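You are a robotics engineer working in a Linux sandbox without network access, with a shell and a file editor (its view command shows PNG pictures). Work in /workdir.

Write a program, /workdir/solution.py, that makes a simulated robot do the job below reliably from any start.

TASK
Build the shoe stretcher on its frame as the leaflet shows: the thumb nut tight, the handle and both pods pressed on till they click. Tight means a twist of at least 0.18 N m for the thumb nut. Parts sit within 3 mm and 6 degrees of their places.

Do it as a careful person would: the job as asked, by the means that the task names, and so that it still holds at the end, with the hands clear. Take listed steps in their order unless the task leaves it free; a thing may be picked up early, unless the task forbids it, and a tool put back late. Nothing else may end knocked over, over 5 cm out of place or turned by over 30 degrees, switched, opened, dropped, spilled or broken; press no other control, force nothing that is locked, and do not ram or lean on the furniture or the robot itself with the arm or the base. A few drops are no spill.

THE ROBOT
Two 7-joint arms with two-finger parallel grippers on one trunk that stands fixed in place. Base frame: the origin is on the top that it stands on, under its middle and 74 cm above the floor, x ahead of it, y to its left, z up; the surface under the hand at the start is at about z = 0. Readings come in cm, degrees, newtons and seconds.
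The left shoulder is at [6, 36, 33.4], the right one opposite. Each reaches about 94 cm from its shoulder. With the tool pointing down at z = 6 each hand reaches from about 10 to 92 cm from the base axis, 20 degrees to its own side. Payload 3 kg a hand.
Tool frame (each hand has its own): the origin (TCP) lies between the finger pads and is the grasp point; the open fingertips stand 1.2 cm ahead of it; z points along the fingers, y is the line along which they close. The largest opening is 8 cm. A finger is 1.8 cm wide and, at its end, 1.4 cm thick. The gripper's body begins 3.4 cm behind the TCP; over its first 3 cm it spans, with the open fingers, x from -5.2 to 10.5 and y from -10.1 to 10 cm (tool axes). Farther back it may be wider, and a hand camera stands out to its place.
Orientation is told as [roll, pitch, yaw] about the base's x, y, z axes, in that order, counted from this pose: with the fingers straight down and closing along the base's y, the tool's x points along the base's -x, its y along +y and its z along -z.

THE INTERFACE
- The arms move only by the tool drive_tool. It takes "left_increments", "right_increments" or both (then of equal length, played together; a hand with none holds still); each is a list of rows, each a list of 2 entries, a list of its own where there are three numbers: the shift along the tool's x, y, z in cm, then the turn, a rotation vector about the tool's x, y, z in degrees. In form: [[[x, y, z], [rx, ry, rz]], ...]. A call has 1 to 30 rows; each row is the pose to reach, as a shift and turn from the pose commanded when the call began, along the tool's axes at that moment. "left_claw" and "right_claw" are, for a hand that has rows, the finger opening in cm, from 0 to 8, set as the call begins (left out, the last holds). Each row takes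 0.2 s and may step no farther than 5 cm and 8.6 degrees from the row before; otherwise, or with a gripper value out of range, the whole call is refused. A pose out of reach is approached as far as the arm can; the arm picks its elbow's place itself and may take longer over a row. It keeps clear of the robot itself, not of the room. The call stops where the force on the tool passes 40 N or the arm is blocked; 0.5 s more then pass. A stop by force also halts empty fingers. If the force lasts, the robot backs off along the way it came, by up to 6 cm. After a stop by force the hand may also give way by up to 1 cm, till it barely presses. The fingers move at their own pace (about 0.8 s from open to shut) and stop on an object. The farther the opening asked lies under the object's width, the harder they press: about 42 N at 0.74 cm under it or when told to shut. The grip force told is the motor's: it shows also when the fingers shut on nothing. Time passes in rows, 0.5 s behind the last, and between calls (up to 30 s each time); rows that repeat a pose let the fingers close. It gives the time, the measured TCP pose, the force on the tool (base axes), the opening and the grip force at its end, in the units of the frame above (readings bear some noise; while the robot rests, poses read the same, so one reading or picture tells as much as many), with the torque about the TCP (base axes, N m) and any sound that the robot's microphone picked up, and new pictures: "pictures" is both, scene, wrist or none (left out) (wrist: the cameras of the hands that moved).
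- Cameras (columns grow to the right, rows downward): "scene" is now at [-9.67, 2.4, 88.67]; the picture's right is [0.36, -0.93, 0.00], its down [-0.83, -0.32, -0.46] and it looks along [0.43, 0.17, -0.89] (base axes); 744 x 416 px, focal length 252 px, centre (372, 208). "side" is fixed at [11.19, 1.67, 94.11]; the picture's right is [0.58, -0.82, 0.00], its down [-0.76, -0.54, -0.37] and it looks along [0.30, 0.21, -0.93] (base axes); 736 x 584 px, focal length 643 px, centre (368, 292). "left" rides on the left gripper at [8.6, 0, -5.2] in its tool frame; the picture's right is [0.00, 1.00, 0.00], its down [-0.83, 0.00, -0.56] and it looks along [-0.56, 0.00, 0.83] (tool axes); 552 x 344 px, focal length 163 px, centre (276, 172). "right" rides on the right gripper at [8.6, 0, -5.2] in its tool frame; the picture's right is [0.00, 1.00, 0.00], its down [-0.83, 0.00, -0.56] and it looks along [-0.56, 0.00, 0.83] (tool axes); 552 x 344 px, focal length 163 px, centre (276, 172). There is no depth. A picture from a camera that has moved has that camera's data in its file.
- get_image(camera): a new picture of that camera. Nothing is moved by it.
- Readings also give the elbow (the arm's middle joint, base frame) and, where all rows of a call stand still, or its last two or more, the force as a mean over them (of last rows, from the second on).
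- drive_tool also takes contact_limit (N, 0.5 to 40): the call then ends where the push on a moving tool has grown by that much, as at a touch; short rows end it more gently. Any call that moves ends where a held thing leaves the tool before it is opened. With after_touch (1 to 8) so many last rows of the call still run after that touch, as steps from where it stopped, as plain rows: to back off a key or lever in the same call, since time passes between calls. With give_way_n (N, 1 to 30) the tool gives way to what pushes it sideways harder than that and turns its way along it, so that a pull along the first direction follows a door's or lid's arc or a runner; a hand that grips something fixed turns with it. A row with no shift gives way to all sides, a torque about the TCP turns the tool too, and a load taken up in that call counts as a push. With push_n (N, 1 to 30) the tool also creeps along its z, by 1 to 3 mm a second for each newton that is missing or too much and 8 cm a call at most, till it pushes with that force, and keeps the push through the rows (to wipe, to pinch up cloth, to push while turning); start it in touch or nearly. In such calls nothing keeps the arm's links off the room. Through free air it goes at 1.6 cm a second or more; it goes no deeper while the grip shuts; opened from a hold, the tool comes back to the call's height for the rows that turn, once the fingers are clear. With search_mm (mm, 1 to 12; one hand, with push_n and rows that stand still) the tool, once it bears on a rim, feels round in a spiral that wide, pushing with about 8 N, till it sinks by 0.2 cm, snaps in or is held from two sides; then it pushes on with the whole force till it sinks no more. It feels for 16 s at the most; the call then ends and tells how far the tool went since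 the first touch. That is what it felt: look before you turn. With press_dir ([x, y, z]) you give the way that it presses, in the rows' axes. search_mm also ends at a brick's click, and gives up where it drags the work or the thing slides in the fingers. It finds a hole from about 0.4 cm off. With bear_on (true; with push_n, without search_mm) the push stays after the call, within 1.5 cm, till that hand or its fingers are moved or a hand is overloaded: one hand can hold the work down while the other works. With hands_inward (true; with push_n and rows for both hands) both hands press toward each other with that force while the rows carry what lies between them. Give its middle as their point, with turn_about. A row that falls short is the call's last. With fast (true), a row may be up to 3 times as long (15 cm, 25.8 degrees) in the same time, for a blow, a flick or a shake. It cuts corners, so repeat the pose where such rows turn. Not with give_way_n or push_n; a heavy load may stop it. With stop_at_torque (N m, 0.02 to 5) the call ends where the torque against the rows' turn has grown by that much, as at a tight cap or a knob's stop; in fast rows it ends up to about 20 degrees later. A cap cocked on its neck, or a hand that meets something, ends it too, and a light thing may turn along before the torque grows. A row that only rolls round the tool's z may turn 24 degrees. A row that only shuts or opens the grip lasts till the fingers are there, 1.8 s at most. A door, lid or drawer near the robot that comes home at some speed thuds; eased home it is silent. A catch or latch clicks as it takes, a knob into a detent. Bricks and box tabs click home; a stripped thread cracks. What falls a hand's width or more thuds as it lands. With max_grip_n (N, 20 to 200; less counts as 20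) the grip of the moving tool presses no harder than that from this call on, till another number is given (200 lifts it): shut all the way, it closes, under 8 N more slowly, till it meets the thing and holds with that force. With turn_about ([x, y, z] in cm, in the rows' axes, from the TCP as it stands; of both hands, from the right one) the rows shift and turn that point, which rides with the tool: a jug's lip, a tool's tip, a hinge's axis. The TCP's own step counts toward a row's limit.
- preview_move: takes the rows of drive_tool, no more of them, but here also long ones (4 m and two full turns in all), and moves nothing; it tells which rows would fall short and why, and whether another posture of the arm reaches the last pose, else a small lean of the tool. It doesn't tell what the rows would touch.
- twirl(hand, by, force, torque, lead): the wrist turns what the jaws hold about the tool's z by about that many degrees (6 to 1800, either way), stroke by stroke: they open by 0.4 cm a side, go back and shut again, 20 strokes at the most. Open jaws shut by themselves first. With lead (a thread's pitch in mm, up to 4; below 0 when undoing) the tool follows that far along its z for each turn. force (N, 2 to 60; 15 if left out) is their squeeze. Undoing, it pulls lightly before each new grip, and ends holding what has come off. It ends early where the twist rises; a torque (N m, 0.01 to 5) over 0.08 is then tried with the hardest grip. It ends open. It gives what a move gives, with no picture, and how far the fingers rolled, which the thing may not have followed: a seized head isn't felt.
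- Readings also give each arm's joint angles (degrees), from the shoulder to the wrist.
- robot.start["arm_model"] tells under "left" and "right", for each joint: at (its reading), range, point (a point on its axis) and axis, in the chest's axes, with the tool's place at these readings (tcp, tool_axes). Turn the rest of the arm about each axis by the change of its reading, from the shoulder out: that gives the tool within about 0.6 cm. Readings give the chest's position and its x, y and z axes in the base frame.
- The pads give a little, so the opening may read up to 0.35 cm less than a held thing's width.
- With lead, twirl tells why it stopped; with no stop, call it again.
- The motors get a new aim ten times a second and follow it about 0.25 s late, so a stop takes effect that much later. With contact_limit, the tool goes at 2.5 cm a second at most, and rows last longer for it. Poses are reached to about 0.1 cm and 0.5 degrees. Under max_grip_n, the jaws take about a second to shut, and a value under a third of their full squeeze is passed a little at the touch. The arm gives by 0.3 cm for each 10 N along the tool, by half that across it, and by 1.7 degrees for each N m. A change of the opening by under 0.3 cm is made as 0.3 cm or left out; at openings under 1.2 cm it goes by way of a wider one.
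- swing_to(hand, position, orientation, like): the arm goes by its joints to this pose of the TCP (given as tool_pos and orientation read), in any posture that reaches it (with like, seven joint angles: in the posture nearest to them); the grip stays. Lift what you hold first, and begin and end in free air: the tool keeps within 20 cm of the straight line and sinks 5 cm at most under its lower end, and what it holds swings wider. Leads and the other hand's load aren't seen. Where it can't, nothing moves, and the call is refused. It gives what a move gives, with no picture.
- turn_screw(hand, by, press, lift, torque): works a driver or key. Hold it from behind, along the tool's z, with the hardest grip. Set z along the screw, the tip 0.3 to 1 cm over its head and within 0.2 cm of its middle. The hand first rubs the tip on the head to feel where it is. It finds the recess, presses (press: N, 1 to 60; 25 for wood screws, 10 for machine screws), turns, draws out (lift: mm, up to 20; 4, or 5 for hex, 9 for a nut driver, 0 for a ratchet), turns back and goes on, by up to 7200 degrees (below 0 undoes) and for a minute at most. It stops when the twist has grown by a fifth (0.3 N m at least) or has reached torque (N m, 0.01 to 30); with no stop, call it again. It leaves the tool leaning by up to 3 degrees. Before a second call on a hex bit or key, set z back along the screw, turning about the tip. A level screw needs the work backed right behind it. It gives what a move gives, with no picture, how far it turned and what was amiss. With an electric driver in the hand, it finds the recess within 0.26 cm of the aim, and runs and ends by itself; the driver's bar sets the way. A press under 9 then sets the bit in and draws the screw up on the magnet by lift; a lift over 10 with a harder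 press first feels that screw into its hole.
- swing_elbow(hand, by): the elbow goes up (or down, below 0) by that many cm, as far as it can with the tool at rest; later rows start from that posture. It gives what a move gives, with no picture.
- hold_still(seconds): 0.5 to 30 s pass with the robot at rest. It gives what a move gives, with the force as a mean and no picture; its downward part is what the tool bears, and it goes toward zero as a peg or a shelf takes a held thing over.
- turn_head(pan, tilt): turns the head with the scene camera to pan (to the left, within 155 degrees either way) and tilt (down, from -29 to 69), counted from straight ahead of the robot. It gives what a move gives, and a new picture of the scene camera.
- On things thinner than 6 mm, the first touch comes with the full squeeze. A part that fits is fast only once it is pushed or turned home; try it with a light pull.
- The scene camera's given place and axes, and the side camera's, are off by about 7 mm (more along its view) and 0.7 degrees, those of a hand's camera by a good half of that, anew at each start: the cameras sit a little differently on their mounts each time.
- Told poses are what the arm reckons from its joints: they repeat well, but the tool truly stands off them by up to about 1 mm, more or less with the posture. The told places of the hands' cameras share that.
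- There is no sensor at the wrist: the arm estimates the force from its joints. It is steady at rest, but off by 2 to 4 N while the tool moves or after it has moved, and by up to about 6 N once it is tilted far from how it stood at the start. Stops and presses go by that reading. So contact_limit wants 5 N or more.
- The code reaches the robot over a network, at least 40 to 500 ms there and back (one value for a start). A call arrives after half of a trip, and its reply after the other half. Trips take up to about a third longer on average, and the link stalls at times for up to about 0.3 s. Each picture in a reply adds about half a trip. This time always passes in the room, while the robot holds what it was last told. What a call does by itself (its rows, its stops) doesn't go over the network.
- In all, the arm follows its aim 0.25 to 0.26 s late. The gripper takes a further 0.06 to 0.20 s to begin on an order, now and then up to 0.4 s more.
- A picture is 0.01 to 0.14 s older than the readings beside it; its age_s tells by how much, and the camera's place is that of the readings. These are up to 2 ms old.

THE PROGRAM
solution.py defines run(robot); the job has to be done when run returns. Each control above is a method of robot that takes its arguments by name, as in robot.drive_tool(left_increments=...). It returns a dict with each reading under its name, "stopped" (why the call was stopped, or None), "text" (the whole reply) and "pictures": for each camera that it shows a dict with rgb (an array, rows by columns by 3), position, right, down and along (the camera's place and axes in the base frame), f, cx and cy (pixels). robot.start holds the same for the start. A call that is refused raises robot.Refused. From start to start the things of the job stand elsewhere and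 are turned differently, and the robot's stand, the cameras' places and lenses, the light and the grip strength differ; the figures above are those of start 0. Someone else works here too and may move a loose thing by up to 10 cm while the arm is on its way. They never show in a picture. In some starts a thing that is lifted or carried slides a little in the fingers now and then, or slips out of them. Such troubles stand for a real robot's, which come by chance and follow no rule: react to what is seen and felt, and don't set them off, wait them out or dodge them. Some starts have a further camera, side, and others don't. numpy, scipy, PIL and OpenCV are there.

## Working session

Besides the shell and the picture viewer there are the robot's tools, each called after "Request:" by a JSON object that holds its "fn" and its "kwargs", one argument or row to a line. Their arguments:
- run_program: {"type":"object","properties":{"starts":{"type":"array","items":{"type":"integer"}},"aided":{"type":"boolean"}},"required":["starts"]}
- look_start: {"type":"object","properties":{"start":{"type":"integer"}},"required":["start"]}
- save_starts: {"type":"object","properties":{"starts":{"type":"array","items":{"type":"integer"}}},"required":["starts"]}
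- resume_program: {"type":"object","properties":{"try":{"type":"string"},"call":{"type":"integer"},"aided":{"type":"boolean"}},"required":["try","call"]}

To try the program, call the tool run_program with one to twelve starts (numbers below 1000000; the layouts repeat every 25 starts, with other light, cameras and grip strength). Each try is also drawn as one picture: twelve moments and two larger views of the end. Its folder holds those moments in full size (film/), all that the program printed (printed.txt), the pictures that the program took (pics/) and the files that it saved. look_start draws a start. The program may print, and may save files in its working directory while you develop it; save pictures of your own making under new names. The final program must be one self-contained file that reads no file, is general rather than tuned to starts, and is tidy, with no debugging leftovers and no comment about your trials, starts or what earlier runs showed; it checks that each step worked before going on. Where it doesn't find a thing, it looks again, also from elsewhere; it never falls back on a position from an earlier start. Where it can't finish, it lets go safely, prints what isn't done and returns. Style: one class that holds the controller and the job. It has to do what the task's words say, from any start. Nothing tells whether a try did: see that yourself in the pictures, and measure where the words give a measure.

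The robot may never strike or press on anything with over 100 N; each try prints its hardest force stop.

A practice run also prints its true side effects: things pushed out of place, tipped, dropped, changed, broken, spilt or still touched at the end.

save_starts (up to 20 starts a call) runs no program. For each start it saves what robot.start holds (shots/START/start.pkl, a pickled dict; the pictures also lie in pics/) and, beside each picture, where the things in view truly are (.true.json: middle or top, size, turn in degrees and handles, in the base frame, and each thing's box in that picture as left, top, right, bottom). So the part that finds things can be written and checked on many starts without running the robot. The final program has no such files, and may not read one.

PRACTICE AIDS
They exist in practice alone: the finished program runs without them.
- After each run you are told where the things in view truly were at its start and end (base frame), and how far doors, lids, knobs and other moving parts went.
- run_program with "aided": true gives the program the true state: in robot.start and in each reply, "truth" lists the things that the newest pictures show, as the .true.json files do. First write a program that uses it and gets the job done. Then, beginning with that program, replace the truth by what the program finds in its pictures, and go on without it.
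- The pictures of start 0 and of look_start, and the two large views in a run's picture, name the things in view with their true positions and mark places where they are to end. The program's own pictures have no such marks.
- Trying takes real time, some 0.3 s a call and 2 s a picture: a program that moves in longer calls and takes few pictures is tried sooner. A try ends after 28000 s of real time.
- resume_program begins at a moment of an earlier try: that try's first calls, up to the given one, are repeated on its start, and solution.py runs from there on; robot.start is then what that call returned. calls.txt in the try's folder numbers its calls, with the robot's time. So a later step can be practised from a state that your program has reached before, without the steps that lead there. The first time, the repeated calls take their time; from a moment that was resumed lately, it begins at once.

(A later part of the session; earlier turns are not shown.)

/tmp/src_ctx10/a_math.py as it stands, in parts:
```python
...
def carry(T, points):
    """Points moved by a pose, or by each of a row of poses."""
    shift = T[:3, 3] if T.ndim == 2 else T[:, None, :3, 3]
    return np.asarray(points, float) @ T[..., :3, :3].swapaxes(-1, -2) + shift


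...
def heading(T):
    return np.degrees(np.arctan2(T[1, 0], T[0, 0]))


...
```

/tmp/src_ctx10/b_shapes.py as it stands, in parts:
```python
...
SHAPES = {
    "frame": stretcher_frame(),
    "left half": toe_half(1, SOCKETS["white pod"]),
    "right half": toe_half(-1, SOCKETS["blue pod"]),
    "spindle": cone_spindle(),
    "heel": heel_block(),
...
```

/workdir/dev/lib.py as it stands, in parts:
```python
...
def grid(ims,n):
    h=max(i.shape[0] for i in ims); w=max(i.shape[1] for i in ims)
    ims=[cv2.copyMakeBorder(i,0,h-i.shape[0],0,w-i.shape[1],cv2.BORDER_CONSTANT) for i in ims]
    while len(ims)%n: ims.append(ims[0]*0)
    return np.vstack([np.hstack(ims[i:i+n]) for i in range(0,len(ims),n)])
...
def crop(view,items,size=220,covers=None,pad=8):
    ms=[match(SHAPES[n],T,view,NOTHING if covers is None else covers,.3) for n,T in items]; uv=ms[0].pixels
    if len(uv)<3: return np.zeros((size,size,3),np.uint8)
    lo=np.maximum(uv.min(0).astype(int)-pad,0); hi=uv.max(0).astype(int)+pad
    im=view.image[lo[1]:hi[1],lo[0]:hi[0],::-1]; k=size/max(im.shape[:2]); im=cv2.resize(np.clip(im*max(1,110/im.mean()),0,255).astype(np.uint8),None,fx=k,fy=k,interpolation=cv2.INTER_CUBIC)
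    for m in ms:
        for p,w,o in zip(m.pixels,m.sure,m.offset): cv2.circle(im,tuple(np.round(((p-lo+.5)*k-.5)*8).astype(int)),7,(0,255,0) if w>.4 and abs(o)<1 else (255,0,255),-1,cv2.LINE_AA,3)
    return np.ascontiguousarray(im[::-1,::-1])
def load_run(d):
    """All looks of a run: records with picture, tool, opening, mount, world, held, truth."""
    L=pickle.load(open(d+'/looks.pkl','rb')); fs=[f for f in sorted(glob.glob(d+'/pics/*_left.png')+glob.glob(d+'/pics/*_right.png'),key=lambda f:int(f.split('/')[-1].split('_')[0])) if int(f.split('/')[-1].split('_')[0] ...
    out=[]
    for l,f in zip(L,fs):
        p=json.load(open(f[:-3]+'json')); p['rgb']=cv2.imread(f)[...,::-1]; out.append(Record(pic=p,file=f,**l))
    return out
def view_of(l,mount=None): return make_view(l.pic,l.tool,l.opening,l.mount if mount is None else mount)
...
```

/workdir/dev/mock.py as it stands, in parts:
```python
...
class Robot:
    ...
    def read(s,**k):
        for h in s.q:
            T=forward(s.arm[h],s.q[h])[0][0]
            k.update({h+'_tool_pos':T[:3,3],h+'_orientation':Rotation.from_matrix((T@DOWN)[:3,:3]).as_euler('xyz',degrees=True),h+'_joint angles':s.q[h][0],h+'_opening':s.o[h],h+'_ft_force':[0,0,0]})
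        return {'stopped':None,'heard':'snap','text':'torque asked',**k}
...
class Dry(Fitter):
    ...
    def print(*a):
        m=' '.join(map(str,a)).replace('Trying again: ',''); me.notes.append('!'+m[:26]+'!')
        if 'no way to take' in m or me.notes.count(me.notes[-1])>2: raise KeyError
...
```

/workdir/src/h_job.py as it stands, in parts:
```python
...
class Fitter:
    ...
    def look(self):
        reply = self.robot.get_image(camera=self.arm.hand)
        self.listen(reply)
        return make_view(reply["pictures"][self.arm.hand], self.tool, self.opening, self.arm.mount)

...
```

```bash
cd /workdir; cat src/f_plan.py
```

```text
# ---------------------------------------------------------------- keeping clear

CELL = 0.25
SPOTS = np.mgrid[-15:95:CELL, -70:115:CELL].transpose(1, 2, 0)
MAST = np.float32(100 * (norm(SPOTS - (1.6, 0.8), axis=2) < 5))
TRUNK = np.maximum(MAST, 42 * (norm(np.abs(SPOTS - (6, 0)) - (0, 36), axis=2) < 7.8))
HOME = {"left": (15, -20, 0, 135, 0, 65, -45), "right": (-15, -20, 0, 135, 0, 65, -45)}
PARKED = {"left": (-25, -33, -30, 142, -17, 68, -45), "right": (-42, -31, 13, 144, 8, 66, -33)}
NO_LOAD = np.zeros((0, 3))

HAND = np.concatenate([skin(faces(rings)[0], 0.9)[0] for rings in (
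    box(-2.2, 2.2, -10.2, 10.2, -4.4, -3.4), box(-3.2, 3.2, -10.2, 10.2, -10, -4.4), box(-5.2, -3.2, -1.6, 1.6, -9, -4.4),
    box(3.2, 7.2, -1.6, 1.6, -9, -5), box(7.2, 10.5, -1.6, 1.6, -8, -4.2), lathe([(4.6, -20), (4.6, -10)]))]
    + [np.linspace((x, -y, z), (x, y, z), 17) for x, y, z in
       ((-2.2, 10.2, -3.4), (2.2, 10.2, -3.4), (-3.2, 10.2, -4.4), (3.2, 10.2, -4.4), (-5.2, 1.6, -4.4), (10.5, 1.6, -4.2))])
FINGERS = np.concatenate([np.r_[skin(faces(rings)[0], 0.35)[0], rings[0]] for rings in fingers(0)])


def finger_points(opening):
    return FINGERS + np.outer(np.repeat([-0.5, 0.5], len(FINGERS) // 2), (0, opening, 0))


def cells(points):
    index = np.clip(np.round((points[..., :2] - SPOTS[0, 0]) / CELL).astype(int), 0, np.subtract(SPOTS.shape[:2], 1))
    return index[..., 0], index[..., 1]


def relief(things, heights=0):
    """A map of heights with some things on it."""
    heights = np.zeros(SPOTS.shape[:2], np.float32) + np.float32(heights)
    for name, T in things.items():
        points = carry(T, SHAPES[name].cloud)
        np.maximum.at(heights, cells(points), np.float32(points[:, 2]))
    return Record(heights=heights, grown={}, for_arm=cv2.dilate(np.maximum(heights, MAST), disc(6)))


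def terrain(world, without=()):
    """The relief of the things, of the leaflet behind the frame and of the work places on both sides, but for where a part lies."""
    along, across = carry(inv(world["frame"]), np.insert(SPOTS, 2, 0, axis=2))[..., :2].transpose(2, 0, 1)
    leaflets = np.clip(1.4 * (across - 17.7), 0, 27) * (across > 18.2) * ((np.abs(along + 2.2) < 21.5) | (along > 31) | (along < -44))
    neighbours = np.select([along < -56, along < -45, along > 29.5], [7, 1.5, 2.4], 0)
    for name in PARTS.keys() & world.keys():
        centre = carry(world[name], SHAPES[name].centre)
        if neighbours[cells(centre + np.outer((-1, 1), (0, SHAPES[name].radius, 0)))].any():
            neighbours[norm(SPOTS - centre[:2], axis=2) < SHAPES[name].radius + 2] = 0
    return relief({name: T for name, T in world.items() if name not in without}, np.maximum(leaflets, neighbours))


def disc(radius):
    reach = int(radius / CELL)
    return np.uint8(np.hypot(*np.mgrid[-reach:reach + 1, -reach:reach + 1]) <= reach + 0.3)


def clearances(ground, poses, points, aside):
    """For each pose, how high each of some points that ride with it stays over all that lies within aside of it."""
    if aside not in ground.grown:
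        ground.grown[aside] = np.maximum(cv2.dilate(ground.heights, disc(aside)), TRUNK)
    points = carry(poses, points)
    return points[..., 2] - ground.grown[aside][cells(points)]


def headroom(ground, poses, points, aside):
    return clearances(ground, poses, points, aside).min(1)


def cramp(arm, ground, tools, width, opening, allowance=0):
    """A cost for how tightly the hand fits at each tool pose, infinite where it doesn't, and for mishaps at like poses."""
    cost = np.full(len(tools), np.inf)
    wrist = norm(tools[:, :2, 3] - 25 * tools[:, :2, 2] - arm.base, axis=1)
    rows = np.flatnonzero((tools[:, 2, 2] < -0.15) & (wrist > 24) & (wrist < 79))
    rows = rows[tools[rows, 2, 3] - 3.4 * tools[rows, 2, 2] > 10 * np.abs(tools[rows, 2, 1])]
    tips = np.r_[finger_points(width), finger_points(opening)]
    for price, finger_gap, hand_gap in ((6, 0, 0.25), (3, 0.25, 0.5), (1, 0.25, 1), (0, 0.5, 1.5)):
        rows = rows[headroom(ground, tools[rows], HAND, hand_gap) > 0.15 + hand_gap / 2]
        rows = rows[headroom(ground, tools[rows], tips, finger_gap * (not allowance)) > 0.04 - allowance]
        cost[rows] = price + 8 * np.abs(tools[rows, 2, 1]) + np.maximum(0, np.abs(wrist[rows] - 52) - 22) / 2
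    for T in arm.mishaps:
        cost += 3 * np.exp(-(norm(tools[:, :3, 3] - T[:3, 3], axis=1) / 3) ** 2 - (turns_between(T[None], tools)[0] / 25) ** 2)
    return cost


def leeway(arm, ground, joints):
    """For rows of joint angles, about how many cm the arm is from its limits, from itself and from the room."""
    column, limb = arm_balls(arm, joints)
    own = norm(column[:, :, None] - limb[:, None], axis=3) - COLUMN_RADII[:, None] - LIMB_RADII
    room = limb[:, :9, 2] - LIMB_RADII[:9] - ground.for_arm[cells(limb[:, :9])] - 1.5
    limits = np.minimum(joints - arm.low, arm.high - joints) / 4 - 0.4
    return np.minimum.reduce([own.min((1, 2)), room.min(1), limits.min(1)])


def follow(arm, ground, joints, path):
    """For each posture, the least leeway while the tool follows a path (below zero where it can't) and the last angles."""
    least, joints = np.full(len(joints), 3.0), joints.copy()
    for tool in path:
        rows = np.flatnonzero(least > -1)
        if not len(rows):
            break
        joints[rows], there = inverse(arm, tool, joints[rows], 4)
        least[rows] = np.where(there, np.minimum(least[rows], leeway(arm, ground, joints[rows])), -9)
    return least, joints


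def ways(ground, A, B, opening, load=NO_LOAD):
    """Paths from over A to over B that stay as low as the hand and its load allow, the plainest first."""
    yaw = (heading(B @ pose(yaw=90)) - heading(A @ pose(yaw=90)) + 180) % 360 - 180
    tilt = step_of(inv(A) @ pose(yaw=-yaw) @ B)[3:]
    shift = B[:3, 3] - A[:3, 3]
    points = np.r_[HAND, finger_points(opening), load]
    for turn_at, turn in product((None, 0.5, 1, 0), [yaw] + [yaw - np.copysign(360, yaw)] * int(abs(yaw) > 30)):
        corners = np.array([(0, 0), (1, 1)] if turn_at is None else [(0, 0), (turn_at, 0), (turn_at, 1), (1, 1)], float)
        steps = (np.diff(corners, axis=0) * (norm(shift) / 3, (abs(turn) + norm(tilt)) / 8)).max(1)
        marks = np.r_[0, np.cumsum(steps + 1e-6)]
        at = np.linspace(0, marks[-1], 2 * int(np.ceil(marks[-1])) + 1)
        moved, turned = (np.interp(at, marks, share)[:, None] for share in corners.T)
        path = np.tile(A, (len(at), 1, 1))
        path[:, :3, :3] = (Rotation.from_euler("z", turned * turn, degrees=True).as_matrix() @ A[:3, :3]
                           @ Rotation.from_rotvec(turned * tilt, degrees=True).as_matrix())
        path[:, :3, 3] += moved * shift
        needed = path[:, 2, 3] + np.maximum(0, 0.9 - headroom(ground, path, points, 1.25))
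        gaps = np.abs(np.subtract.outer(np.arange(len(at)), np.arange(len(at))))
        path[:, 2, 3] = (needed - 1.2 * np.maximum(gaps - 2, 0)).max(1)
        if path[:, 2, 3].max() < max(A[2, 3], B[2, 3], 25) + 1:
            yield list(path[::2])


def through(*poses):
    """Rows along straight lines through poses, the first left out."""
    return [row for A, B in zip(poses, poses[1:]) for row in line(A, B, 4.5, 8.4)]


def backed(tool, distance=4.5):
    return tool @ pose((0, 0, -distance))


def way_out(arm, ground, tool, load=NO_LOAD):
    """Rows from a tool pose up into free air, away from the shoulder and the mast where these are near."""
    outward = np.r_[tool[:2, 3] - arm.base, 0]
    top = shifted(at_height(tool, max(tool[2, 3], 25)), unit(outward) * max(0, 38 - norm(outward)))
    top[0, 3] = max(top[0, 3], 32)
    return through(tool, *next(ways(ground, tool, top, 8, load), []), top)


def lookouts(ground, place, yaws):
    """Tool poses from which the camera sees a place well: from over it, and from higher up and farther back."""
    tools = np.array([tool_pose((*place[:2], max(place[2] + 11, 15) + back / 2), yaw=yaw) @ pose((2 + back, 0, 0))
                      for back, yaw in product((0, 10), yaws)])
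    return shifted(tools, np.outer(np.clip(2 - headroom(ground, tools, HAND, 1.5), 0, 15), UP))


def arrivals(arm, ground, goal, ahead, hint):
    """Postures in free air that suit going down to a goal and on from there, and how much leeway each of them leaves."""
    joints = np.r_[postures(arm, goal), hint]
    coming, tops = follow(arm, ground, joints, [goal, *way_out(arm, ground, goal)])
    least = np.minimum(coming, follow(arm, ground, joints, ahead)[0]).clip(max=1.5)
    return tops[least > 0], least[least > 0]


def swings(arm, ground, joints, ends, leeways):
    """Rows of postures that lead through free air to one of the ends, in short steps; the best first."""
    def clear(before, after):
        sweep = np.linspace(before, after, 16)
        return headroom(ground, forward(arm, sweep)[0], HAND, 1.25).min() > 5 and leeway(arm, ground, sweep).min() > -0.5

    for via, end in product(([], [HOME[arm.hand]]), ends[np.argsort(norm(ends - joints, axis=1) / 300 - leeways)]):
        stops = np.array([joints, *via, end])
        if all(map(clear, stops, stops[1:])):
            yield np.concatenate([np.linspace(before, after, 2 + int(np.abs(after - before)[:6].max() / 45))[1:]
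                                  for before, after in zip(stops, stops[1:])])


# ---------------------------------------------------------------- choosing a move

STAGING_COST = 4
SHOVING_COST = 6.5


def workable(arm, ground, moves, ways_of):
    """The best of some moves that the arm can make in one go, with its path and the postures that it may begin in."""
    known, best, tried = {}, None, 0

    def usable(tool):
        key = tool.round(2).tobytes()
        if key not in known:
            joints = postures(arm, tool)
            least = follow(arm, ground, joints, [tool, backed(tool), *way_out(arm, ground, backed(tool))])[0]
            least *= headroom(ground, np.array([backed(tool, 2), backed(tool)]), HAND, 0.25).min() > 0.2
            known[key] = joints[least > 0.3], least[least > 0.3]
        return known[key]

    for move in sorted(moves, key=lambda move: move.cost):
        if move.cost == np.inf or len(known) > 70 or tried > 14 or (best and move.cost > best.cost - 0.5):
            break
        if len(usable(move.take)[0]) and len(usable(move.put)[0]):
            tried += 1
            for way in ways_of(move):
                move.path = through(move.take, *way, move.put, backed(move.put)) + way_out(arm, ground, backed(move.put))
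                joints, least = usable(move.take)
                least = np.minimum(least, follow(arm, ground, joints, move.path)[0])
                if least.max() > 0.3:
                    move.cost += 4 * max(0, 1.2 - least.max())
                    move.arm, move.postures = arm, joints[least > 0.3]
                    best = move if not best or move.cost < best.cost else best
                    break
    return best


def carrying(ground, name, run_in):
    """Gives the ways of a move that lifts a part; run_in leads to its last pose."""
    def ways_of(move):
        before = shifted(move.put, -run_in)
        return ([*way, before] for way in ways(ground, move.take, before, move.grip.width, carry(move.grip.holds, SHAPES[name].hull)))

    return ways_of


def placing_move(arm, name, world, ends, run_in, kind):
    """Takes a part by one of its grips and brings it to one of the poses ends."""
    item, ground, mounting, moves = PARTS[name], terrain(world, [name]), kind == "mount", []
    for grip in item.grips:
        if grip.firm or not mounting:
            takes, puts = world[name] @ item.alike @ grip.tool, ends @ grip.tool
            take_costs = cramp(arm, ground, takes, grip.width, grip.opening)
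            if np.isfinite(take_costs).any():
                put_costs = cramp(arm, ground, puts, grip.width, grip.width + 0.8, grip.proud * mounting)
                costs = grip.cost + take_costs[:, None] + put_costs + turns_between(takes, puts) / 90
                moves += [Record(kind=kind, cost=costs[i, j], grip=grip, take=takes[i], put=puts[j], end=ends[j])
                          for i, j in np.argwhere(np.isfinite(costs))]
    return workable(arm, ground, moves, carrying(ground, name, run_in))


def seat_of(name, world):
    return world["frame"] @ PARTS[name].seat


def cheapest(moves, good_enough):
    """The best of some moves, or the first that is good enough; they are worked out only as far as needed."""
    best = None
    for move in filter(None, moves):
        best = move if not best or move.cost < best.cost else best
        if best.cost < good_enough:
            break
    return best


def mounting_move(arms, name, world):
    item = PARTS[name]
    ends = raised(seat_of(name, world), item.drop) @ item.alike
    run_in = way_of(name, world) * (item.gate + GATE_GAP + RUN_UP - item.drop)
    return cheapest((placing_move(arm, name, world, ends, run_in, "mount") for arm in arms), 2.5)


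def roomy_spots(arm, name, world):
    """Places on the table to put a part down, the roomiest near by first."""
    heights = np.maximum(terrain(world, [name]).heights, TRUNK)
    heights[np.abs(SPOTS[..., 1] - world["frame"][1, 3]) > 34] += 1
    low, high = (cv2.distanceTransform(np.uint8(heights < top), cv2.DIST_L2, 5) * CELL for top in (0.1, 4.5))
    merit = (np.minimum(low - SHAPES[name].radius, 5) + np.minimum(high, 14) / 2 - norm(SPOTS - world[name][:2, 3], axis=2) / 12
             - np.maximum(np.abs(norm(SPOTS - arm.base, axis=2) - 50) - 18, 0) / 2 - np.maximum(18 - SPOTS[..., 0], 0))
    for _ in range(3):
        spot = SPOTS.reshape(-1, 2)[merit.argmax()]
        yield np.r_[spot, 0]
        merit[norm(SPOTS - spot, axis=2) < 12] = -99


def staging_move(arm, arms, name, world, later):
    """A move to a roomy place from which the part can be mounted in the later world; its cost counts both."""
    stance = shifted(PARTS[name].stances[-1], -SHAPES[name].centre * (1, 1, 0))
    for spot in roomy_spots(arm, name, world):
        ends = np.array([pose(spot, yaw=yaw) @ stance for yaw in range(0, 360, 20)])
        while len(ends) and (move := placing_move(arm, name, world, ends, -2 * UP, "stage")):
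            if then := mounting_move(arms, name, {**later, name: move.end}):
                move.cost += then.cost + STAGING_COST
                return move
            ends = ends[[apart(end, move.end)[1] > 50 for end in ends]]
    return None


def lean_from(name, T, stance):
    """The angle by which a part leans out of a stance, and the direction that would be up in it."""
    ups = PARTS[name].alike[:, :3, :3] @ stance[2, :3] @ T[:3, :3].T
    return np.degrees(np.arccos(ups[:, 2].max().clip(-1, 1))), ups[ups[:, 2].argmax()]


def toppled(name, T):
    return lean_from(name, T, PARTS[name].stances[-1])[0] > 20


def release(name, holds, stance):
    """The cost and the pose, over the origin, in which to let go of a held part so that it settles into a stance."""
    shape, best = SHAPES[name], (np.inf, None)
    height = carry(stance, shape.centre)[2]
    for lean in range(-75, 76, 5):
        end = tool_pose((0, 0, 0), pitch=lean) @ holds
        tilt, up = lean_from(name, end, stance)
        if tilt < (33 if height < 3 else 8):
            end, tilt = (levelled(end, up, UP), 0) if tilt < 8 else (end, tilt)
            end = shifted(end, -carry(end, shape.centre))
            tool = end @ inv(holds)
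            end = raised(end, -np.r_[carry(end, shape.hull), carry(tool, HAND) - 0.4, carry(tool, FINGERS) - 0.1][:, 2].min())
            cost = (tilt + 40 * max(carry(end, shape.centre)[2] - height, 0)) / 4 + abs(lean) / 45
            best = min(best, (cost, end), key=lambda option: option[0])
    return best


def pinches(name, T):
    """Grips that serve to set a fallen part right. The fingers close level, which turns the part square to them."""
    spun, alone = T @ PARTS[name].alike, relief({name: T})
    goals = [PARTS[name].stances[-1]] + [stance for stance in FALLEN[name].poses[:1] if lean_from(name, T, stance)[0] > 45]
    for point, axis, width in FALLEN[name].pinches:
        slopes = np.abs(spun[:, 2, axis])
        for lying in spun[slopes < min(slopes.min() + 0.1, 0.75)][:12]:
            across, centre = lying[:3, axis], carry(lying, point)
            squared = levelled(lying @ pose(point), across, unit(across * (1, 1, 0))) @ pose(np.negative(point))
            opening = min(width + 1.4 + 4 * abs(across[2]), 8)
            for lean, yaw, lift in product(range(-50, 51, 10), (-90, 90), (0, 0.35, 0.7, 1)):
                tool = tool_pose(centre + lift * UP, pitch=lean, yaw=np.degrees(np.arctan2(across[1], across[0])) + yaw)
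                if headroom(alone, tool[None], np.r_[HAND, finger_points(opening)], 0)[0] > 0:
                    for detour, goal in enumerate(goals):
                        cost, end = release(name, inv(tool) @ squared, goal)
                        if cost < 15:
                            yield Record(tool=inv(T) @ tool, holds=inv(tool) @ squared, width=width, opening=opening, play=0.7,
                                         end=end, detour=detour, cost=cost + 10 * detour + 2 * lift + 6 * abs(across[2]))


def righting_move(arm, arms, name, world, grips):
    """Turns a part that has fallen over back into its stance, or into a pose from which it can be got up."""
    T, ground = world[name], terrain(world, [name])
    costs = np.array([grip.cost + cramp(arm, ground, (T @ grip.tool)[None], grip.width, grip.opening)[0] / 3 for grip in grips])

    def moves_to(spot):
        for i in np.argsort(costs)[:40]:
            take, ends = T @ grips[i].tool, np.array([pose(spot, yaw=yaw) @ grips[i].end for yaw in range(0, 360, 30)])
            puts = ends @ inv(grips[i].holds)
            totals = costs[i] + cramp(arm, ground, puts, grips[i].width, grips[i].width + 1.2) / 3 + turns_between(take[None], puts)[0] / 90
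            yield from (Record(kind="right", cost=cost, grip=grips[i], take=take, put=put, end=end) for cost, put, end in zip(totals, puts, ends))

    for moves in map(list, map(moves_to, roomy_spots(arm, name, world))):
        while move := workable(arm, ground, moves, carrying(ground, name, -2 * UP)):
            if not move.grip.detour or raising_move(arms, name, {**world, name: move.end}):
                return move
            moves = [other for other in moves if apart(other.end, move.end)[1] > 50]
    return None


def prods(name, T, bearing):
    """Tool poses with the fingertips just behind a part, and their grips. Spread fingers keep it from turning."""
    shape, alone = SHAPES[name], relief({name: T})
    hull, (way, aside, _) = carry(T, shape.hull), pose(yaw=bearing)[:3, :3].T
    length, breadth, height = np.ptp(hull @ np.c_[way, aside, UP], axis=0)
    spread = min(0.35 * breadth, 5)
    for (opening, yaw), lean, share, offset in product(((spread, 0), (spread, 180), *product([0], range(0, 360, 90))), LEANS,
                                                       (0.1, 0.55) if height > 2.5 else (0,), (0, -0.7, 0.7)):
        tool, tips = tool_pose(carry(T, shape.centre) + offset * aside, pitch=lean, yaw=bearing + yaw) @ pose((0, 0, -1)), finger_points(opening)
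        tool = raised(tool, 0.1 + hull[:, 2].min() + share * height - carry(tool, tips)[:, 2].min())
        row = shifted(tool, -np.outer(np.arange(shape.radius + 5, 0, -0.25), way))
        if first := np.argmax(headroom(alone, row, tips, 0.5) < 0.05):
            cost = abs(lean) / 20 + 2 * share + 4 * abs(offset) + min(length / breadth, 4) + (0 if opening else shape.radius / 2)
            yield row[first - 1], Record(tool=inv(T) @ row[first - 1], opening=opening, cost=cost)


def taking_costs(arms, ground, T, slides, grips, alike):
    """How hard it is to get hold of a part after each of some slides."""
    costs = np.full(len(slides), np.inf)
    for grip, arm in product(sorted(grips, key=lambda grip: grip.cost), arms):
        tools = T @ alike @ grip.tool
        for tool in tools[(tools[:, 2, 2] < -0.5) & (np.abs(tools[:, 2, 1]) < 0.19)]:
            if len(rows := np.flatnonzero(costs > grip.cost + 2)):
                costs[rows] = np.minimum(costs[rows], grip.cost + cramp(arm, ground, shifted(tool, slides[rows]), grip.width, grip.opening))
    return costs


def slidable(ground, name, T, slides):
    """After which slides a part no more than grazes other things, beyond what it seems to do now."""
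    sunk = (clearances(ground, shifted(T, np.r_[np.zeros((1, 3)), slides]), SHAPES[name].hull, 0) < -0.2).mean(1)
    return sunk[1:] < sunk[0] + 0.03


def distances_to_room(ground, name, T):
    """For slides of up to 30 cm each way, how far a part then still is from open ground, going round things."""
    slides = np.mgrid[-30:31, -30:31, 0:1].reshape(3, -1).T
    free = slidable(ground, name, T, slides).reshape(61, 61)
    far = np.float32(99 * (headroom(ground, shifted(T, slides), SHAPES[name].hull[::4], 6) < -0.5)).reshape(61, 61)
    for _ in range(50):
        far = np.where(free, np.minimum(far, cv2.erode(far, None) + 1), 99)
    return far


def shoving_move(arms, name, world, grips, alike):
    """Slides a part that lies on the table to where one of some grips can take it, or else part of the way to open ground.

    At a cost, small loose parts are swept along.
    """
    shape, T, moves = SHAPES[name], world[name], {arm.hand: [] for arm in arms}
    small = [other for other in ("nut", *SOCKETS) if other != name and other in world and not engaged(other, world)]
    whole, ground, swept = terrain(world), terrain(world, [name]), terrain(world, [name, *small])
    far = distances_to_room(swept, name, T)
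    for bearing in range(0, 360, 15) if carry(T, shape.hull)[:, 2].min() < 0.65 else ():
        slides = np.outer(np.arange(1, 25), pose(yaw=bearing)[:3, 0])
        slides = slides[:np.cumprod(slidable(swept, name, T, slides)).sum()]
        starts = [(cramp(arm, whole, take[None], grip.opening, grip.opening)[0], arm, take, grip)
                  for (take, grip), arm in product(prods(name, T, bearing) if len(slides) > 2 else (), arms)]
        starts = [start for start in starts if start[0] < np.inf]
        if not starts:
            continue
        goals = taking_costs(arms, ground, T, slides, grips, alike) + 3 * (headroom(ground, shifted(T, slides), shape.hull, 1.25) < -0.5)
        left = far[tuple(np.round(slides[1:-1, :2] + 30).astype(int).T)]
        goals = np.minimum(np.max([goals[:-2], goals[1:-1], goals[2:]], 0), np.where(left < far[30, 30] - 1.5, 14 + left, np.inf))
        goals += np.arange(len(goals)) / 3 + 8 * (1 - np.cumprod(slidable(ground, name, T, slides))[2:])
        for tight, arm, take, grip in starts if goals.min() < np.inf else ():
            path = shifted(take, slides[:goals.argmin() + 3])
            tights = np.maximum.accumulate(cramp(arm, swept, path, grip.opening, grip.opening).clip(min=tight))[2:]
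            costs = SHOVING_COST + grip.cost + goals[:len(tights)] + tights
            k = costs.argmin()
            near = [other for other in small if norm((path[:k + 3] - world[other])[:, :2, 3], axis=1).min() < 2 * shape.radius + 3]
            moves[arm.hand].append(Record(kind="shove", cost=costs[k], grip=grip, take=take, put=path[k + 2],
                                          end=shifted(T, slides[k + 1]), near=near))
    return cheapest((workable(arm, swept, moves[arm.hand], lambda move: [[]]) for arm in arms), 0)


def lifting_move(arms, name, world, stuck=False):
    """Mounts a part, or first puts it down somewhere better. A part that is stuck on the frame goes back to the table."""
    def moves():
        yield None if stuck else mounting_move(arms, name, world)
        yield from (staging_move(arm, arms, name, world, world) for arm in arms)

    return cheapest(moves(), STAGING_COST + 3)


def raising_move(arms, name, world):
    """Gets a fallen part up: by one of its usual grips if the hand can lie that low, else by setting it right."""
    grips = list(pinches(name, world[name]))
    return lifting_move(arms, name, world) or cheapest((righting_move(arm, arms, name, world, grips) for arm in arms), 0)


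def next_move(arms, name, world, stuck=False):
    """The next thing to do with a part: lift it, get it up or, where the hand has too little room for that, shove it."""
    if toppled(name, world[name]):
        return raising_move(arms, name, world) or shoving_move(arms, name, world, list(pinches(name, world[name]))[::3], UPRIGHT)
    best = lifting_move(arms, name, world, stuck)
    if best and best.cost < SHOVING_COST + 6:
        return best
    shove = shoving_move(arms, name, world, PARTS[name].grips, PARTS[name].alike)
    if best and shove:
        then = lifting_move(arms, name, {**world, name: shove.end})
        return shove if then and then.cost + shove.cost < best.cost + 3 else best
    return best or shove


def early_move(arms, name, world):
    """A move that gets a part out of a place that the parts before it would wall in, if it lies in one."""
    later = {**world, **{other: seat_of(other, world) for other in ORDER[:ORDER.index(name)]}}
    late = next_move(arms, name, later)
    if late and late.cost < 2.5 * STAGING_COST:
        return None
    early = cheapest((staging_move(arm, arms, name, world, later) for arm in arms), 2.5 * STAGING_COST)
    if not early and not late:
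        return shoving_move(arms, name, world, PARTS[name].grips, PARTS[name].alike)
    return early if early and (not late or early.cost < late.cost - 2) else None
```

```bash
cd /workdir; export OMP_NUM_THREADS=1; cat > /tmp/nutv.py <<'E'
exec(open('/workdir/dev/lib.py').read())
L=load_run('/workdir/runs/038_start409')
ims=[]
for l in L:
    if l.n in (205,215,217,223,228,233,238,254,259,279):
        v=view_of(l); T=l.world['nut']
        ims.append(crop(v,[('nut',T)],260,pad=10))
        raw=crop(v,[('nut',T)],260,pad=10)
        print(l.n,l.hand,v.camera[:3,3],carry(T,SHAPES['nut'].centre),'%.0f'%heading(T))
cv2.imwrite('/workdir/pics/look.png',grid(ims,5))
E
python /tmp/nutv.py; cat src/d_vision.py | sed -n 1,323p
```

```text
205 left [42.76  1.9  10.17] [53.78 -0.86  1.34] 92
215 left [ 43.22 -12.62  20.4 ] [ 53.78 -12.86   1.34] 92
217 left [48.83 -3.63 20.39] [ 53.78 -12.86   1.34] 92
223 right [ 52.48 -23.47  10.7 ] [ 53.21 -13.06   1.25] 85
228 left [ 43.28 -13.49   7.21] [ 53.23 -13.27   1.14] -95
233 right [ 53.13 -23.57  10.54] [ 53.07 -12.99   1.23] 89
238 left [ 43.39 -13.6    7.15] [ 53.25 -13.37   1.15] -95
254 left [ 43.16 -13.69   7.18] [ 53.26 -13.37   1.16] -94
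259 right [ 52.62 -23.63  10.69] [ 53.1  -13.04   1.25] 87
279 right [ 52.91 -23.58  10.45] [ 53.19 -13.01   1.17] 89


# ---------------------------------------------------------------- pictures

PALM_ROW = 286
NOTHING = np.zeros((0, 3, 3))

# Ranges of brightness, warmth (red against blue) and purple (both against green), as logarithms against the table top.
PAINTS = {
    "wood": [(-2, 2), (0.07, 0.42), (-0.12, 0.08)],
    "steel": [(-0.9, 2), (-0.6, -0.17), (0, 0.25)],
    "white": [(-0.35, 2), (-0.5, -0.12), (0, 0.2)],
    "black": [(-3, -0.05), (-0.7, -0.2), (0.02, 0.28)],
    "brass": [(-2, 2), (0.2, 1.5), (-1, -0.14)],
    "blue": [(-2, 2), (-2, -0.62), (0.1, 0.6)],
    "red": [(-3, 1), (0.1, 2), (0.4, 2)],
}


def camera_pose(picture):
    T = pose(picture["position"])
    T[:3, :3] = Rotation.from_matrix(np.transpose([picture[k] for k in ("right", "down", "along")])).as_matrix()
    return T


def project(view, points):
    local = (points - view.camera[:3, 3]) @ view.camera[:3, :3]
    return view.centre + view.f * local[..., :2] / np.maximum(local[..., 2:], 1)


def sample(image, pixels, method=cv2.INTER_LINEAR):
    """Values at any array of pixels; zero outside of the picture."""
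    flat = pixels.reshape(-1, 2).astype(np.float32)
    rows = np.resize(flat, (len(flat) // 256 + 1, 256, 2))
    values = cv2.remap(image, rows, None, method).reshape(-1, *image.shape[2:])
    return values[:len(flat)].reshape(pixels.shape[:-1] + image.shape[2:])


def fingers(opening):
    """The two fingers as solids in the tool frame."""
    levels = ((1.15, 0.9, 0, 1.6), (-0.6, 0.95, 0, 1.7), (-2.4, 1.1, 0.7, 2.9), (-3.4, 1.1, 0.7, 2.9))
    return [np.array([box(-x, x, side * (opening / 2 + inner), side * (opening / 2 + outer), z, z)[0]
                      for z, x, inner, outer in levels]) for side in (-1, 1)]


def tints(image):
    red, green, blue = cv2.split(np.log(cv2.GaussianBlur(image, (0, 0), 0.8) + 12))
    light = (red + green + blue) / 3
    tint = cv2.merge([light, red - blue + 0.12 * light, red + blue - 2 * green])
    middle = tint[:215:4, 60:-60:4].reshape(-1, 3)
    low, high = np.percentile(middle[:, 1], [40, 80])
    return tint - np.median(middle[(middle[:, 1] >= low) & (middle[:, 1] <= high)], 0)


def ridges(tint):
    """For each pixel, how clearly an edge runs near it, as a vector of the doubled angle of its normal."""
    dx, dy = (cv2.Sobel(tint, -1, *order, scale=1 / 8) * np.float32([1, 1.5, 1.5]) for order in ((1, 0), (0, 1)))
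    doubled = np.dstack([(dx * dx - dy * dy).sum(2), (2 * dx * dy).sum(2)])
    return cv2.GaussianBlur(doubled / (norm(doubled, axis=2, keepdims=True) + 0.04 ** 2), (0, 0), 1.3)


def paint_map(view, paint):
    """For each pixel, how well it fits a paint and whether it is free. Washed-out pixels tell nothing about the pale paints."""
    if paint not in view.paints:
        low, high = np.float32(PAINTS[paint]).T
        inside = np.minimum(view.tint - low, high - view.tint) / np.float32([0.5, 0.1, 0.08])
        fits = np.clip(inside + 0.5, 0, 1).prod(2)
        if paint not in ("black", "blue", "red"):
            fits = np.maximum(fits, np.clip((view.image.max(2) - 238) / 25, 0, 0.5))
        view.paints[paint] = np.dstack([fits * view.free, view.free])
    return view.paints[paint]


def make_view(picture, tool, opening, mount):
    image = picture["rgb"].astype(np.float32)
    solids = [carry(tool, rings) for rings in fingers(opening)]
    view = Record(image=image, tint=tints(image), paints={}, tool=tool, camera=tool @ mount, f=picture["f"],
                  centre=np.array([picture["cx"], picture["cy"]]) - 0.5,
                  fingers=np.concatenate([faces(rings)[0] for rings in solids]))
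    free = np.zeros(image.shape[:2], np.uint8)
    free[:PALM_ROW] = 1
    for rings in solids:
        cv2.fillConvexPoly(free, cv2.convexHull(project(view, rings.reshape(-1, 3)).astype(np.int32)), 0)
    view.free = cv2.erode(free, np.ones((5, 5), np.uint8)).astype(np.float32)
    view.ridges = np.dstack([ridges(view.tint) * view.free[..., None], view.free])
    return view


def worth(view, points):
    """How much a picture tells about points: nothing where they are covered or far off."""
    distance = norm(points - view.camera[:3, 3], axis=-1)
    return sample(view.free, project(view, points)) * np.clip((58 - distance) / 40, 0, 1) ** 2


# ---------------------------------------------------------------- measuring a pose

def drawn(edges, eye):
    """Which edge samples show as an outline or a crease, from one eye or from rows of them (the thing's axes)."""
    eye = np.float32(np.insert(eye, 3, 1, axis=-1) / norm(eye - edges.point.mean(0), axis=-1, keepdims=True))
    left, right = eye @ edges.left, eye @ edges.right
    return (left * right < 0) | (np.minimum(left, right) > edges.least)


def hidden(eye, points, triangles, slack):
    """Which points lie more than slack behind a triangle."""
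    corners = (triangles - eye).astype(np.float32)
    normal = np.cross(corners[:, 1] - corners[:, 0], corners[:, 2] - corners[:, 0])
    depth = (normal * corners[:, 0]).sum(1)
    corners, normal, depth = corners[depth < 0], normal[depth < 0], depth[depth < 0]
    ray = points - eye
    ray = (ray * (1 - slack / norm(ray, axis=1))[:, None]).astype(np.float32)
    hit = ray @ normal.T < depth
    for i in range(3):
        hit &= ray @ np.cross(corners[:, i], corners[:, i - 2]).T < 0
    return hit.any(1)


def edge_near(view, pixels, normal, reach):
    """How far along the normals the likeliest edges lie, each within its reach, and their contrast."""
    steps = np.arange(-reach.max(initial=2) - 1, reach.max(initial=2) + 1.01, 0.5)
    beside = normal[:, ::-1] * (1, -1) * np.array([-0.8, 0, 0.8])[:, None, None]
    profile = sample(view.image, (pixels + beside)[:, :, None] + steps[:, None] * normal[:, None], cv2.INTER_CUBIC).mean(0)
    change = profile[:, 2:] - profile[:, :-2]
    slope = np.sqrt((change ** 2).mean(2) + 4 * change.var(2))
    peak = (slope[:, 1:-1] >= slope[:, :-2]) & (slope[:, 1:-1] > slope[:, 2:])
    peak &= np.abs(steps[2:-2]) <= reach[:, None]
    merit = peak * np.sqrt(slope[:, 1:-1]) * np.exp(-0.5 * (steps[2:-2] / (0.8 * reach[:, None])) ** 2)
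    best, rows = merit.argmax(1), np.arange(len(pixels))
    before, top, after = (slope[rows, best + k] for k in range(3))
    offset = steps[best + 2] + 0.5 * np.clip(0.5 * (before - after) / (before - 2 * top + after - 1e-9), -0.5, 0.5)
    return offset, peak.any(1) * top / (profile.mean((1, 2)) + 25)


def match(shape, T, view, covers, reach):
    """Pairs a thing's edges with those of a picture; reach is in cm at the thing."""
    edges, eye = shape.fine, view.camera[:3, 3]
    index = np.flatnonzero(drawn(edges, carry(inv(T), eye)))
    points = carry(T, edges.point[index])
    pixels = project(view, points)
    depth = (points - eye) @ view.camera[:3, 2]
    tangent = (project(view, points + 0.05 * edges.tangent[index] @ T[:3, :3].T) - pixels) / 0.05
    length = norm(tangent, axis=1) * edges.length[index]
    keep = (pixels > 5).all(1) & (pixels < (view.image.shape[1] - 6, PALM_ROW)).all(1) & (depth > 2) & (length > 0.3)
    keep[keep] = ~hidden(eye, points[keep], carry(T, shape.triangles), np.where(edges.is_rim[index[keep]], 1.3, 0.25))
    corners = project(view, covers)
    covers = covers[(corners.max(1) > pixels.min(0, initial=999)).all(1) & (corners.min(1) < pixels.max(0, initial=0)).all(1)]
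    keep[keep] = ~hidden(eye, points[keep], np.concatenate([view.fingers, covers]), 0.15)
    points, pixels, depth, normal = points[keep], pixels[keep], depth[keep], unit(tangent[keep])[:, ::-1] * (1, -1)
    span = np.round(np.clip(reach * view.f / np.maximum(depth, 5), 2, 16))
    offset, contrast = edge_near(view, pixels, normal, span)
    slope = np.c_[view.f * normal, -(normal * (pixels - view.centre)).sum(1)] / depth[:, None]
    return Record(points=points, pixels=pixels, slope=slope @ view.camera[:3, :3].T, offset=offset,
                  length=np.minimum(length[keep], 4) / 4, sure=np.minimum(contrast / 0.09, 1) ** 2,
                  tolerance=span / 4)


def joined(matches):
    return Record(**{key: np.concatenate([vars(m)[key] for m in matches]) for key in vars(matches[0])})


def rates(found, frame):
    """Pixels that matched edges move for each cm and degree of a step in the given frame."""
    slope = found.slope @ frame[:3, :3]
    return np.c_[slope, np.radians(np.cross(carry(inv(frame), found.points), slope))]


def best_step(J, found, pull, spread):
    """Robust least squares with a prior that lies at pull."""
    step = np.zeros(len(spread))
    for power in (1, 1, 1, 2, 2, 2):
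        weight = found.length * found.sure / (1 + ((found.offset - J @ step) / found.tolerance) ** 2) ** power
        step = np.linalg.solve((J.T * weight) @ J + np.diag(spread ** -2.0), (J.T * weight) @ found.offset + pull / spread ** 2)
    return step


def correction(things, views, spread, reaches, pivot):
    """The motion that fits things (shape, pose, covers) to the pictures. Spread: its likely size in the axes of the pivot."""
    total = np.eye(4)
    for reach in reaches:
        motion = pivot @ total @ inv(pivot)
        found = joined([match(shape, motion @ T, view, covers, reach) for (shape, T, covers), view in product(things, views)])
        total = nudge(best_step(rates(found, pivot), found, -step_of(total), np.array(spread, float))) @ total
    return pivot @ total @ inv(pivot)


def refine(shape, T, views, covers, spread, reaches, pivot=None):
    pivot = pose(carry(T, shape.centre)) if pivot is None else pivot
    return correction([(shape, T, covers)], views, spread, reaches, pivot) @ T


def support(shape, T, views, covers):
    """The share of a thing's edges that the pictures bear out."""
    found = joined([match(shape, T, view, covers, 0.3) for view in views])
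    return (found.length * found.sure * np.exp(-found.offset ** 2 / 2)).sum() / (found.length.sum() + 1)


def adjust(frame, views, mount, told, reaches):
    """Fits the frame's pose and the camera's mount together; also tells how well they fit."""
    level = at_height(pose(frame[:3, 3], yaw=heading(frame)), 0)
    for reach in (*reaches, None):
        for view in views:
            view.camera = view.tool @ mount
        if reach is None:
            return support(SHAPES["frame"], frame, views, NOTHING), frame, mount
        matches = [match(SHAPES["frame"], frame, view, NOTHING, reach) for view in views]
        found = joined(matches)
        J = np.c_[rates(found, frame), -np.concatenate([rates(m, view.camera) for m, view in zip(matches, views)])]
        step = best_step(J, found, np.r_[step_of(inv(frame) @ level), step_of(inv(mount) @ told)],
                         np.array([3, 3, 0.02, 0.1, 0.1, 10, 0.4, 0.4, 0.6, 0.4, 0.4, 0.4]))
        frame, mount = frame @ nudge(step[:6]), mount @ nudge(step[6:])


# ---------------------------------------------------------------- finding a thing

def likeness(shape, poses, views):
    """How well the three best pictures of each of many poses show a thing there: shares for its edges and its paint."""
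    edges = shape.coarse
    weights = np.array([worth(view, poses[:, :3, :3] @ shape.centre + poses[:, :3, 3]) for view in views])
    weights *= weights >= np.sort(weights, 0)[-3:][0]
    sums = np.zeros((2 + 2 * len(shape.coats), len(poses)))
    for view, weight in zip(views, weights):
        rows = np.flatnonzero(weight)
        seen = (inv(view.camera) @ poses[rows])[:, :3].astype(np.float32)
        eye = -np.einsum("nji,nj->ni", seen[..., :3], seen[..., 3])

        def pixels(points, shown):
            points = np.c_[points, np.ones(len(points))].astype(np.float32)
            x, y, z = ((seen[:, axis] @ points.T).ravel()[shown] for axis in range(3))
            return np.stack([x, y], 1) * (view.f / np.maximum(z, 1))[:, None] + np.float32(view.centre)

        def add(slot, shown, count, values):
            sums[slot, rows] += weight[rows] * np.bincount(shown // count, values, len(rows))

        shown, count = np.flatnonzero(drawn(edges, eye)), len(edges.point)
        at = pixels(edges.point, shown)
        x, y = (pixels(edges.point + edges.tangent * edges.length[:, None] / 10, shown) - at).T
        length = np.hypot(x, y) + 1e-6
        across, diagonal, free = sample(view.ridges, at).T
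        add(0, shown, count, ((y * y - x * x) * across - 2 * x * y * diagonal) / length)
        add(1, shown, count, length * free)
        for k, (paint, (points, normals)) in enumerate(shape.coats.items(), 1):
            shown = np.flatnonzero(unit(eye - shape.centre) @ normals.T > 0.3)
            for slot, values in enumerate(sample(paint_map(view, paint), pixels(points, shown)).T):
                add(2 * k + slot, shown, len(points), values)
    shares = sums[::2] / (sums[1::2] + 0.1 * sums[1::2].max(1, keepdims=True) + 1e-6)
    return shares[0], shares[1:].mean(0)


def turned_about(poses, point, turns, shifts):
    """Rows of poses, each turned about a point of the thing and shifted, both in the base frame's axes."""
    moved = poses.copy()
    moved[:, :3, :3] = Rotation.from_rotvec(turns, degrees=True).as_matrix() @ poses[:, :3, :3]
    moved[:, :3, 3] += (poses[:, :3, :3] - moved[:, :3, :3]) @ point + shifts
    return moved


def leaders(poses, merit, count, cell):
    """The best poses, no two of them alike."""
    order = np.argsort(-merit)
    keys = np.round(np.c_[poses[:, :3, 3] / cell, 1.5 * poses[:, :3, 0]][order])
    return order[np.sort(np.unique(keys, axis=0, return_index=True)[1])[:count]]


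def promise(paint, size, places, views, taken):
    """For a grid of places, the chances of a thing being there: its paint stands out or, as in glare, shows among edges."""
    painted, busy, total = 0, 0, 0.05
    for view in views:
        weight, pixels = worth(view, places), project(view, places)
        painted += weight * sample(paint_map(view, paint), pixels)[..., 0]
        busy += weight * norm(sample(view.ridges, pixels)[..., :2], axis=2)
        total += weight
    painted, busy = painted / total, np.abs(cv2.blur(busy / total, (int(size) | 1,) * 2))
    cues = np.array([painted - cv2.blur(painted, (int(6 * size) | 1,) * 2), np.sqrt(busy * (painted + 0.05))])
    heats = np.maximum(cues * ~taken(places), 0.02).reshape(2, -1) ** 3
    return (heats / heats.sum(1, keepdims=True)).mean(0)


def guesses(shape, stances, views, area, taken, loose, rng):
    """Likely poses of a thing that stands in an area (two corners) as in one of the stances, give or take loose.

    taken tells which of some points lie inside other things.
    """
    def merits(poses):
        edges, paints = likeness(shape, poses, views)
        return edges + 0.3 * paints - taken(carry(poses, [shape.centre])[:, 0])

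    paint, (points, _) = list(shape.coats.items())[-1]
    core, size = points.mean(0), np.ptp(points, axis=0).max()
    spots = np.mgrid[area[0][0]:area[1][0]:0.4, area[0][1]:area[1][1]:0.4].transpose(1, 2, 0)
    heights = np.round(stances[:, 2, :3] @ core + stances[:, 2, 3], 1)
    poses = []
    for height in np.unique(heights):
        places = np.insert(spots, 2, height, axis=2)
        count = int(3000 * np.mean(heights == height) * (1 + loose)) + 1
        chosen = rng.choice(stances[heights == height], count)
        drawn_places = rng.choice(places.reshape(-1, 3), count, p=promise(paint, size, places, views, taken))
        shifts = drawn_places - chosen[:, :3, :3] @ core - chosen[:, :3, 3]
        poses.append(turned_about(chosen, core, np.outer(rng.uniform(-180, 180, count), (0, 0, 1)), shifts * (1, 1, 0)))
    poses = np.concatenate(poses)
    for scale in (1, 0.7, 0.5, 0.35, 0.25):
        best = leaders(poses, merits(poses), int(90 * scale ** 2 * (1 + loose)), 1.5)
        kept = np.repeat(poses[best], int(12 / scale), 0)
        noise = scale * rng.normal(size=(len(kept), 6)) * rng.uniform(0, 1.3, (len(kept), 1))
        turns = noise[:, 3:] * (loose, loose, 1) * np.minimum(90 / shape.radius, 40)
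        poses = turned_about(kept, core, turns, noise[:, :3] * (1, 1, loose) * (0.4 + 0.06 * shape.radius))
    return poses[leaders(poses, merits(poses), 4, 1.5)]


def calibrate(frame, views, told, rng):
    """The fit, the frame's pose and the camera's true mount, from pictures of the frame from several sides.

    The frame's place and heading and the shift of the mount are first searched for together.
    """
    shape, steps = SHAPES["frame"], np.zeros((1, 6))
    for scale in (1, 0.5, 0.3, 0.2, 0.12):
        steps = rng.choice(steps, int(3500 * scale)) + scale * rng.normal(size=(int(3500 * scale), 6)) * (0.6, 0.6, 0.6, 0.6, 0.6, 0.8)
        poses = turned_about(np.tile(frame, (len(steps), 1, 1)), shape.centre, np.outer(steps[:, 2], UP), steps[:, :3] * (1, 1, 0))
        fits = sum(likeness(shape, shifted(poses, -steps[:, 3:] @ view.camera[:3, :3].T), [view])[0] for view in views)
        best = np.argsort(-fits)[:int(40 * scale)]
        steps, poses = steps[best], poses[best]
    fits = [adjust(T, views, told @ pose(step[3:]), told, (0.4, 0.3, 0.2, 0.15)) for T, step in zip(poses, steps)]
    _, frame, mount = max(fits, key=lambda fit: fit[0])
    return adjust(frame, views, mount, told, (0.2, 0.15, 0.15))
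```

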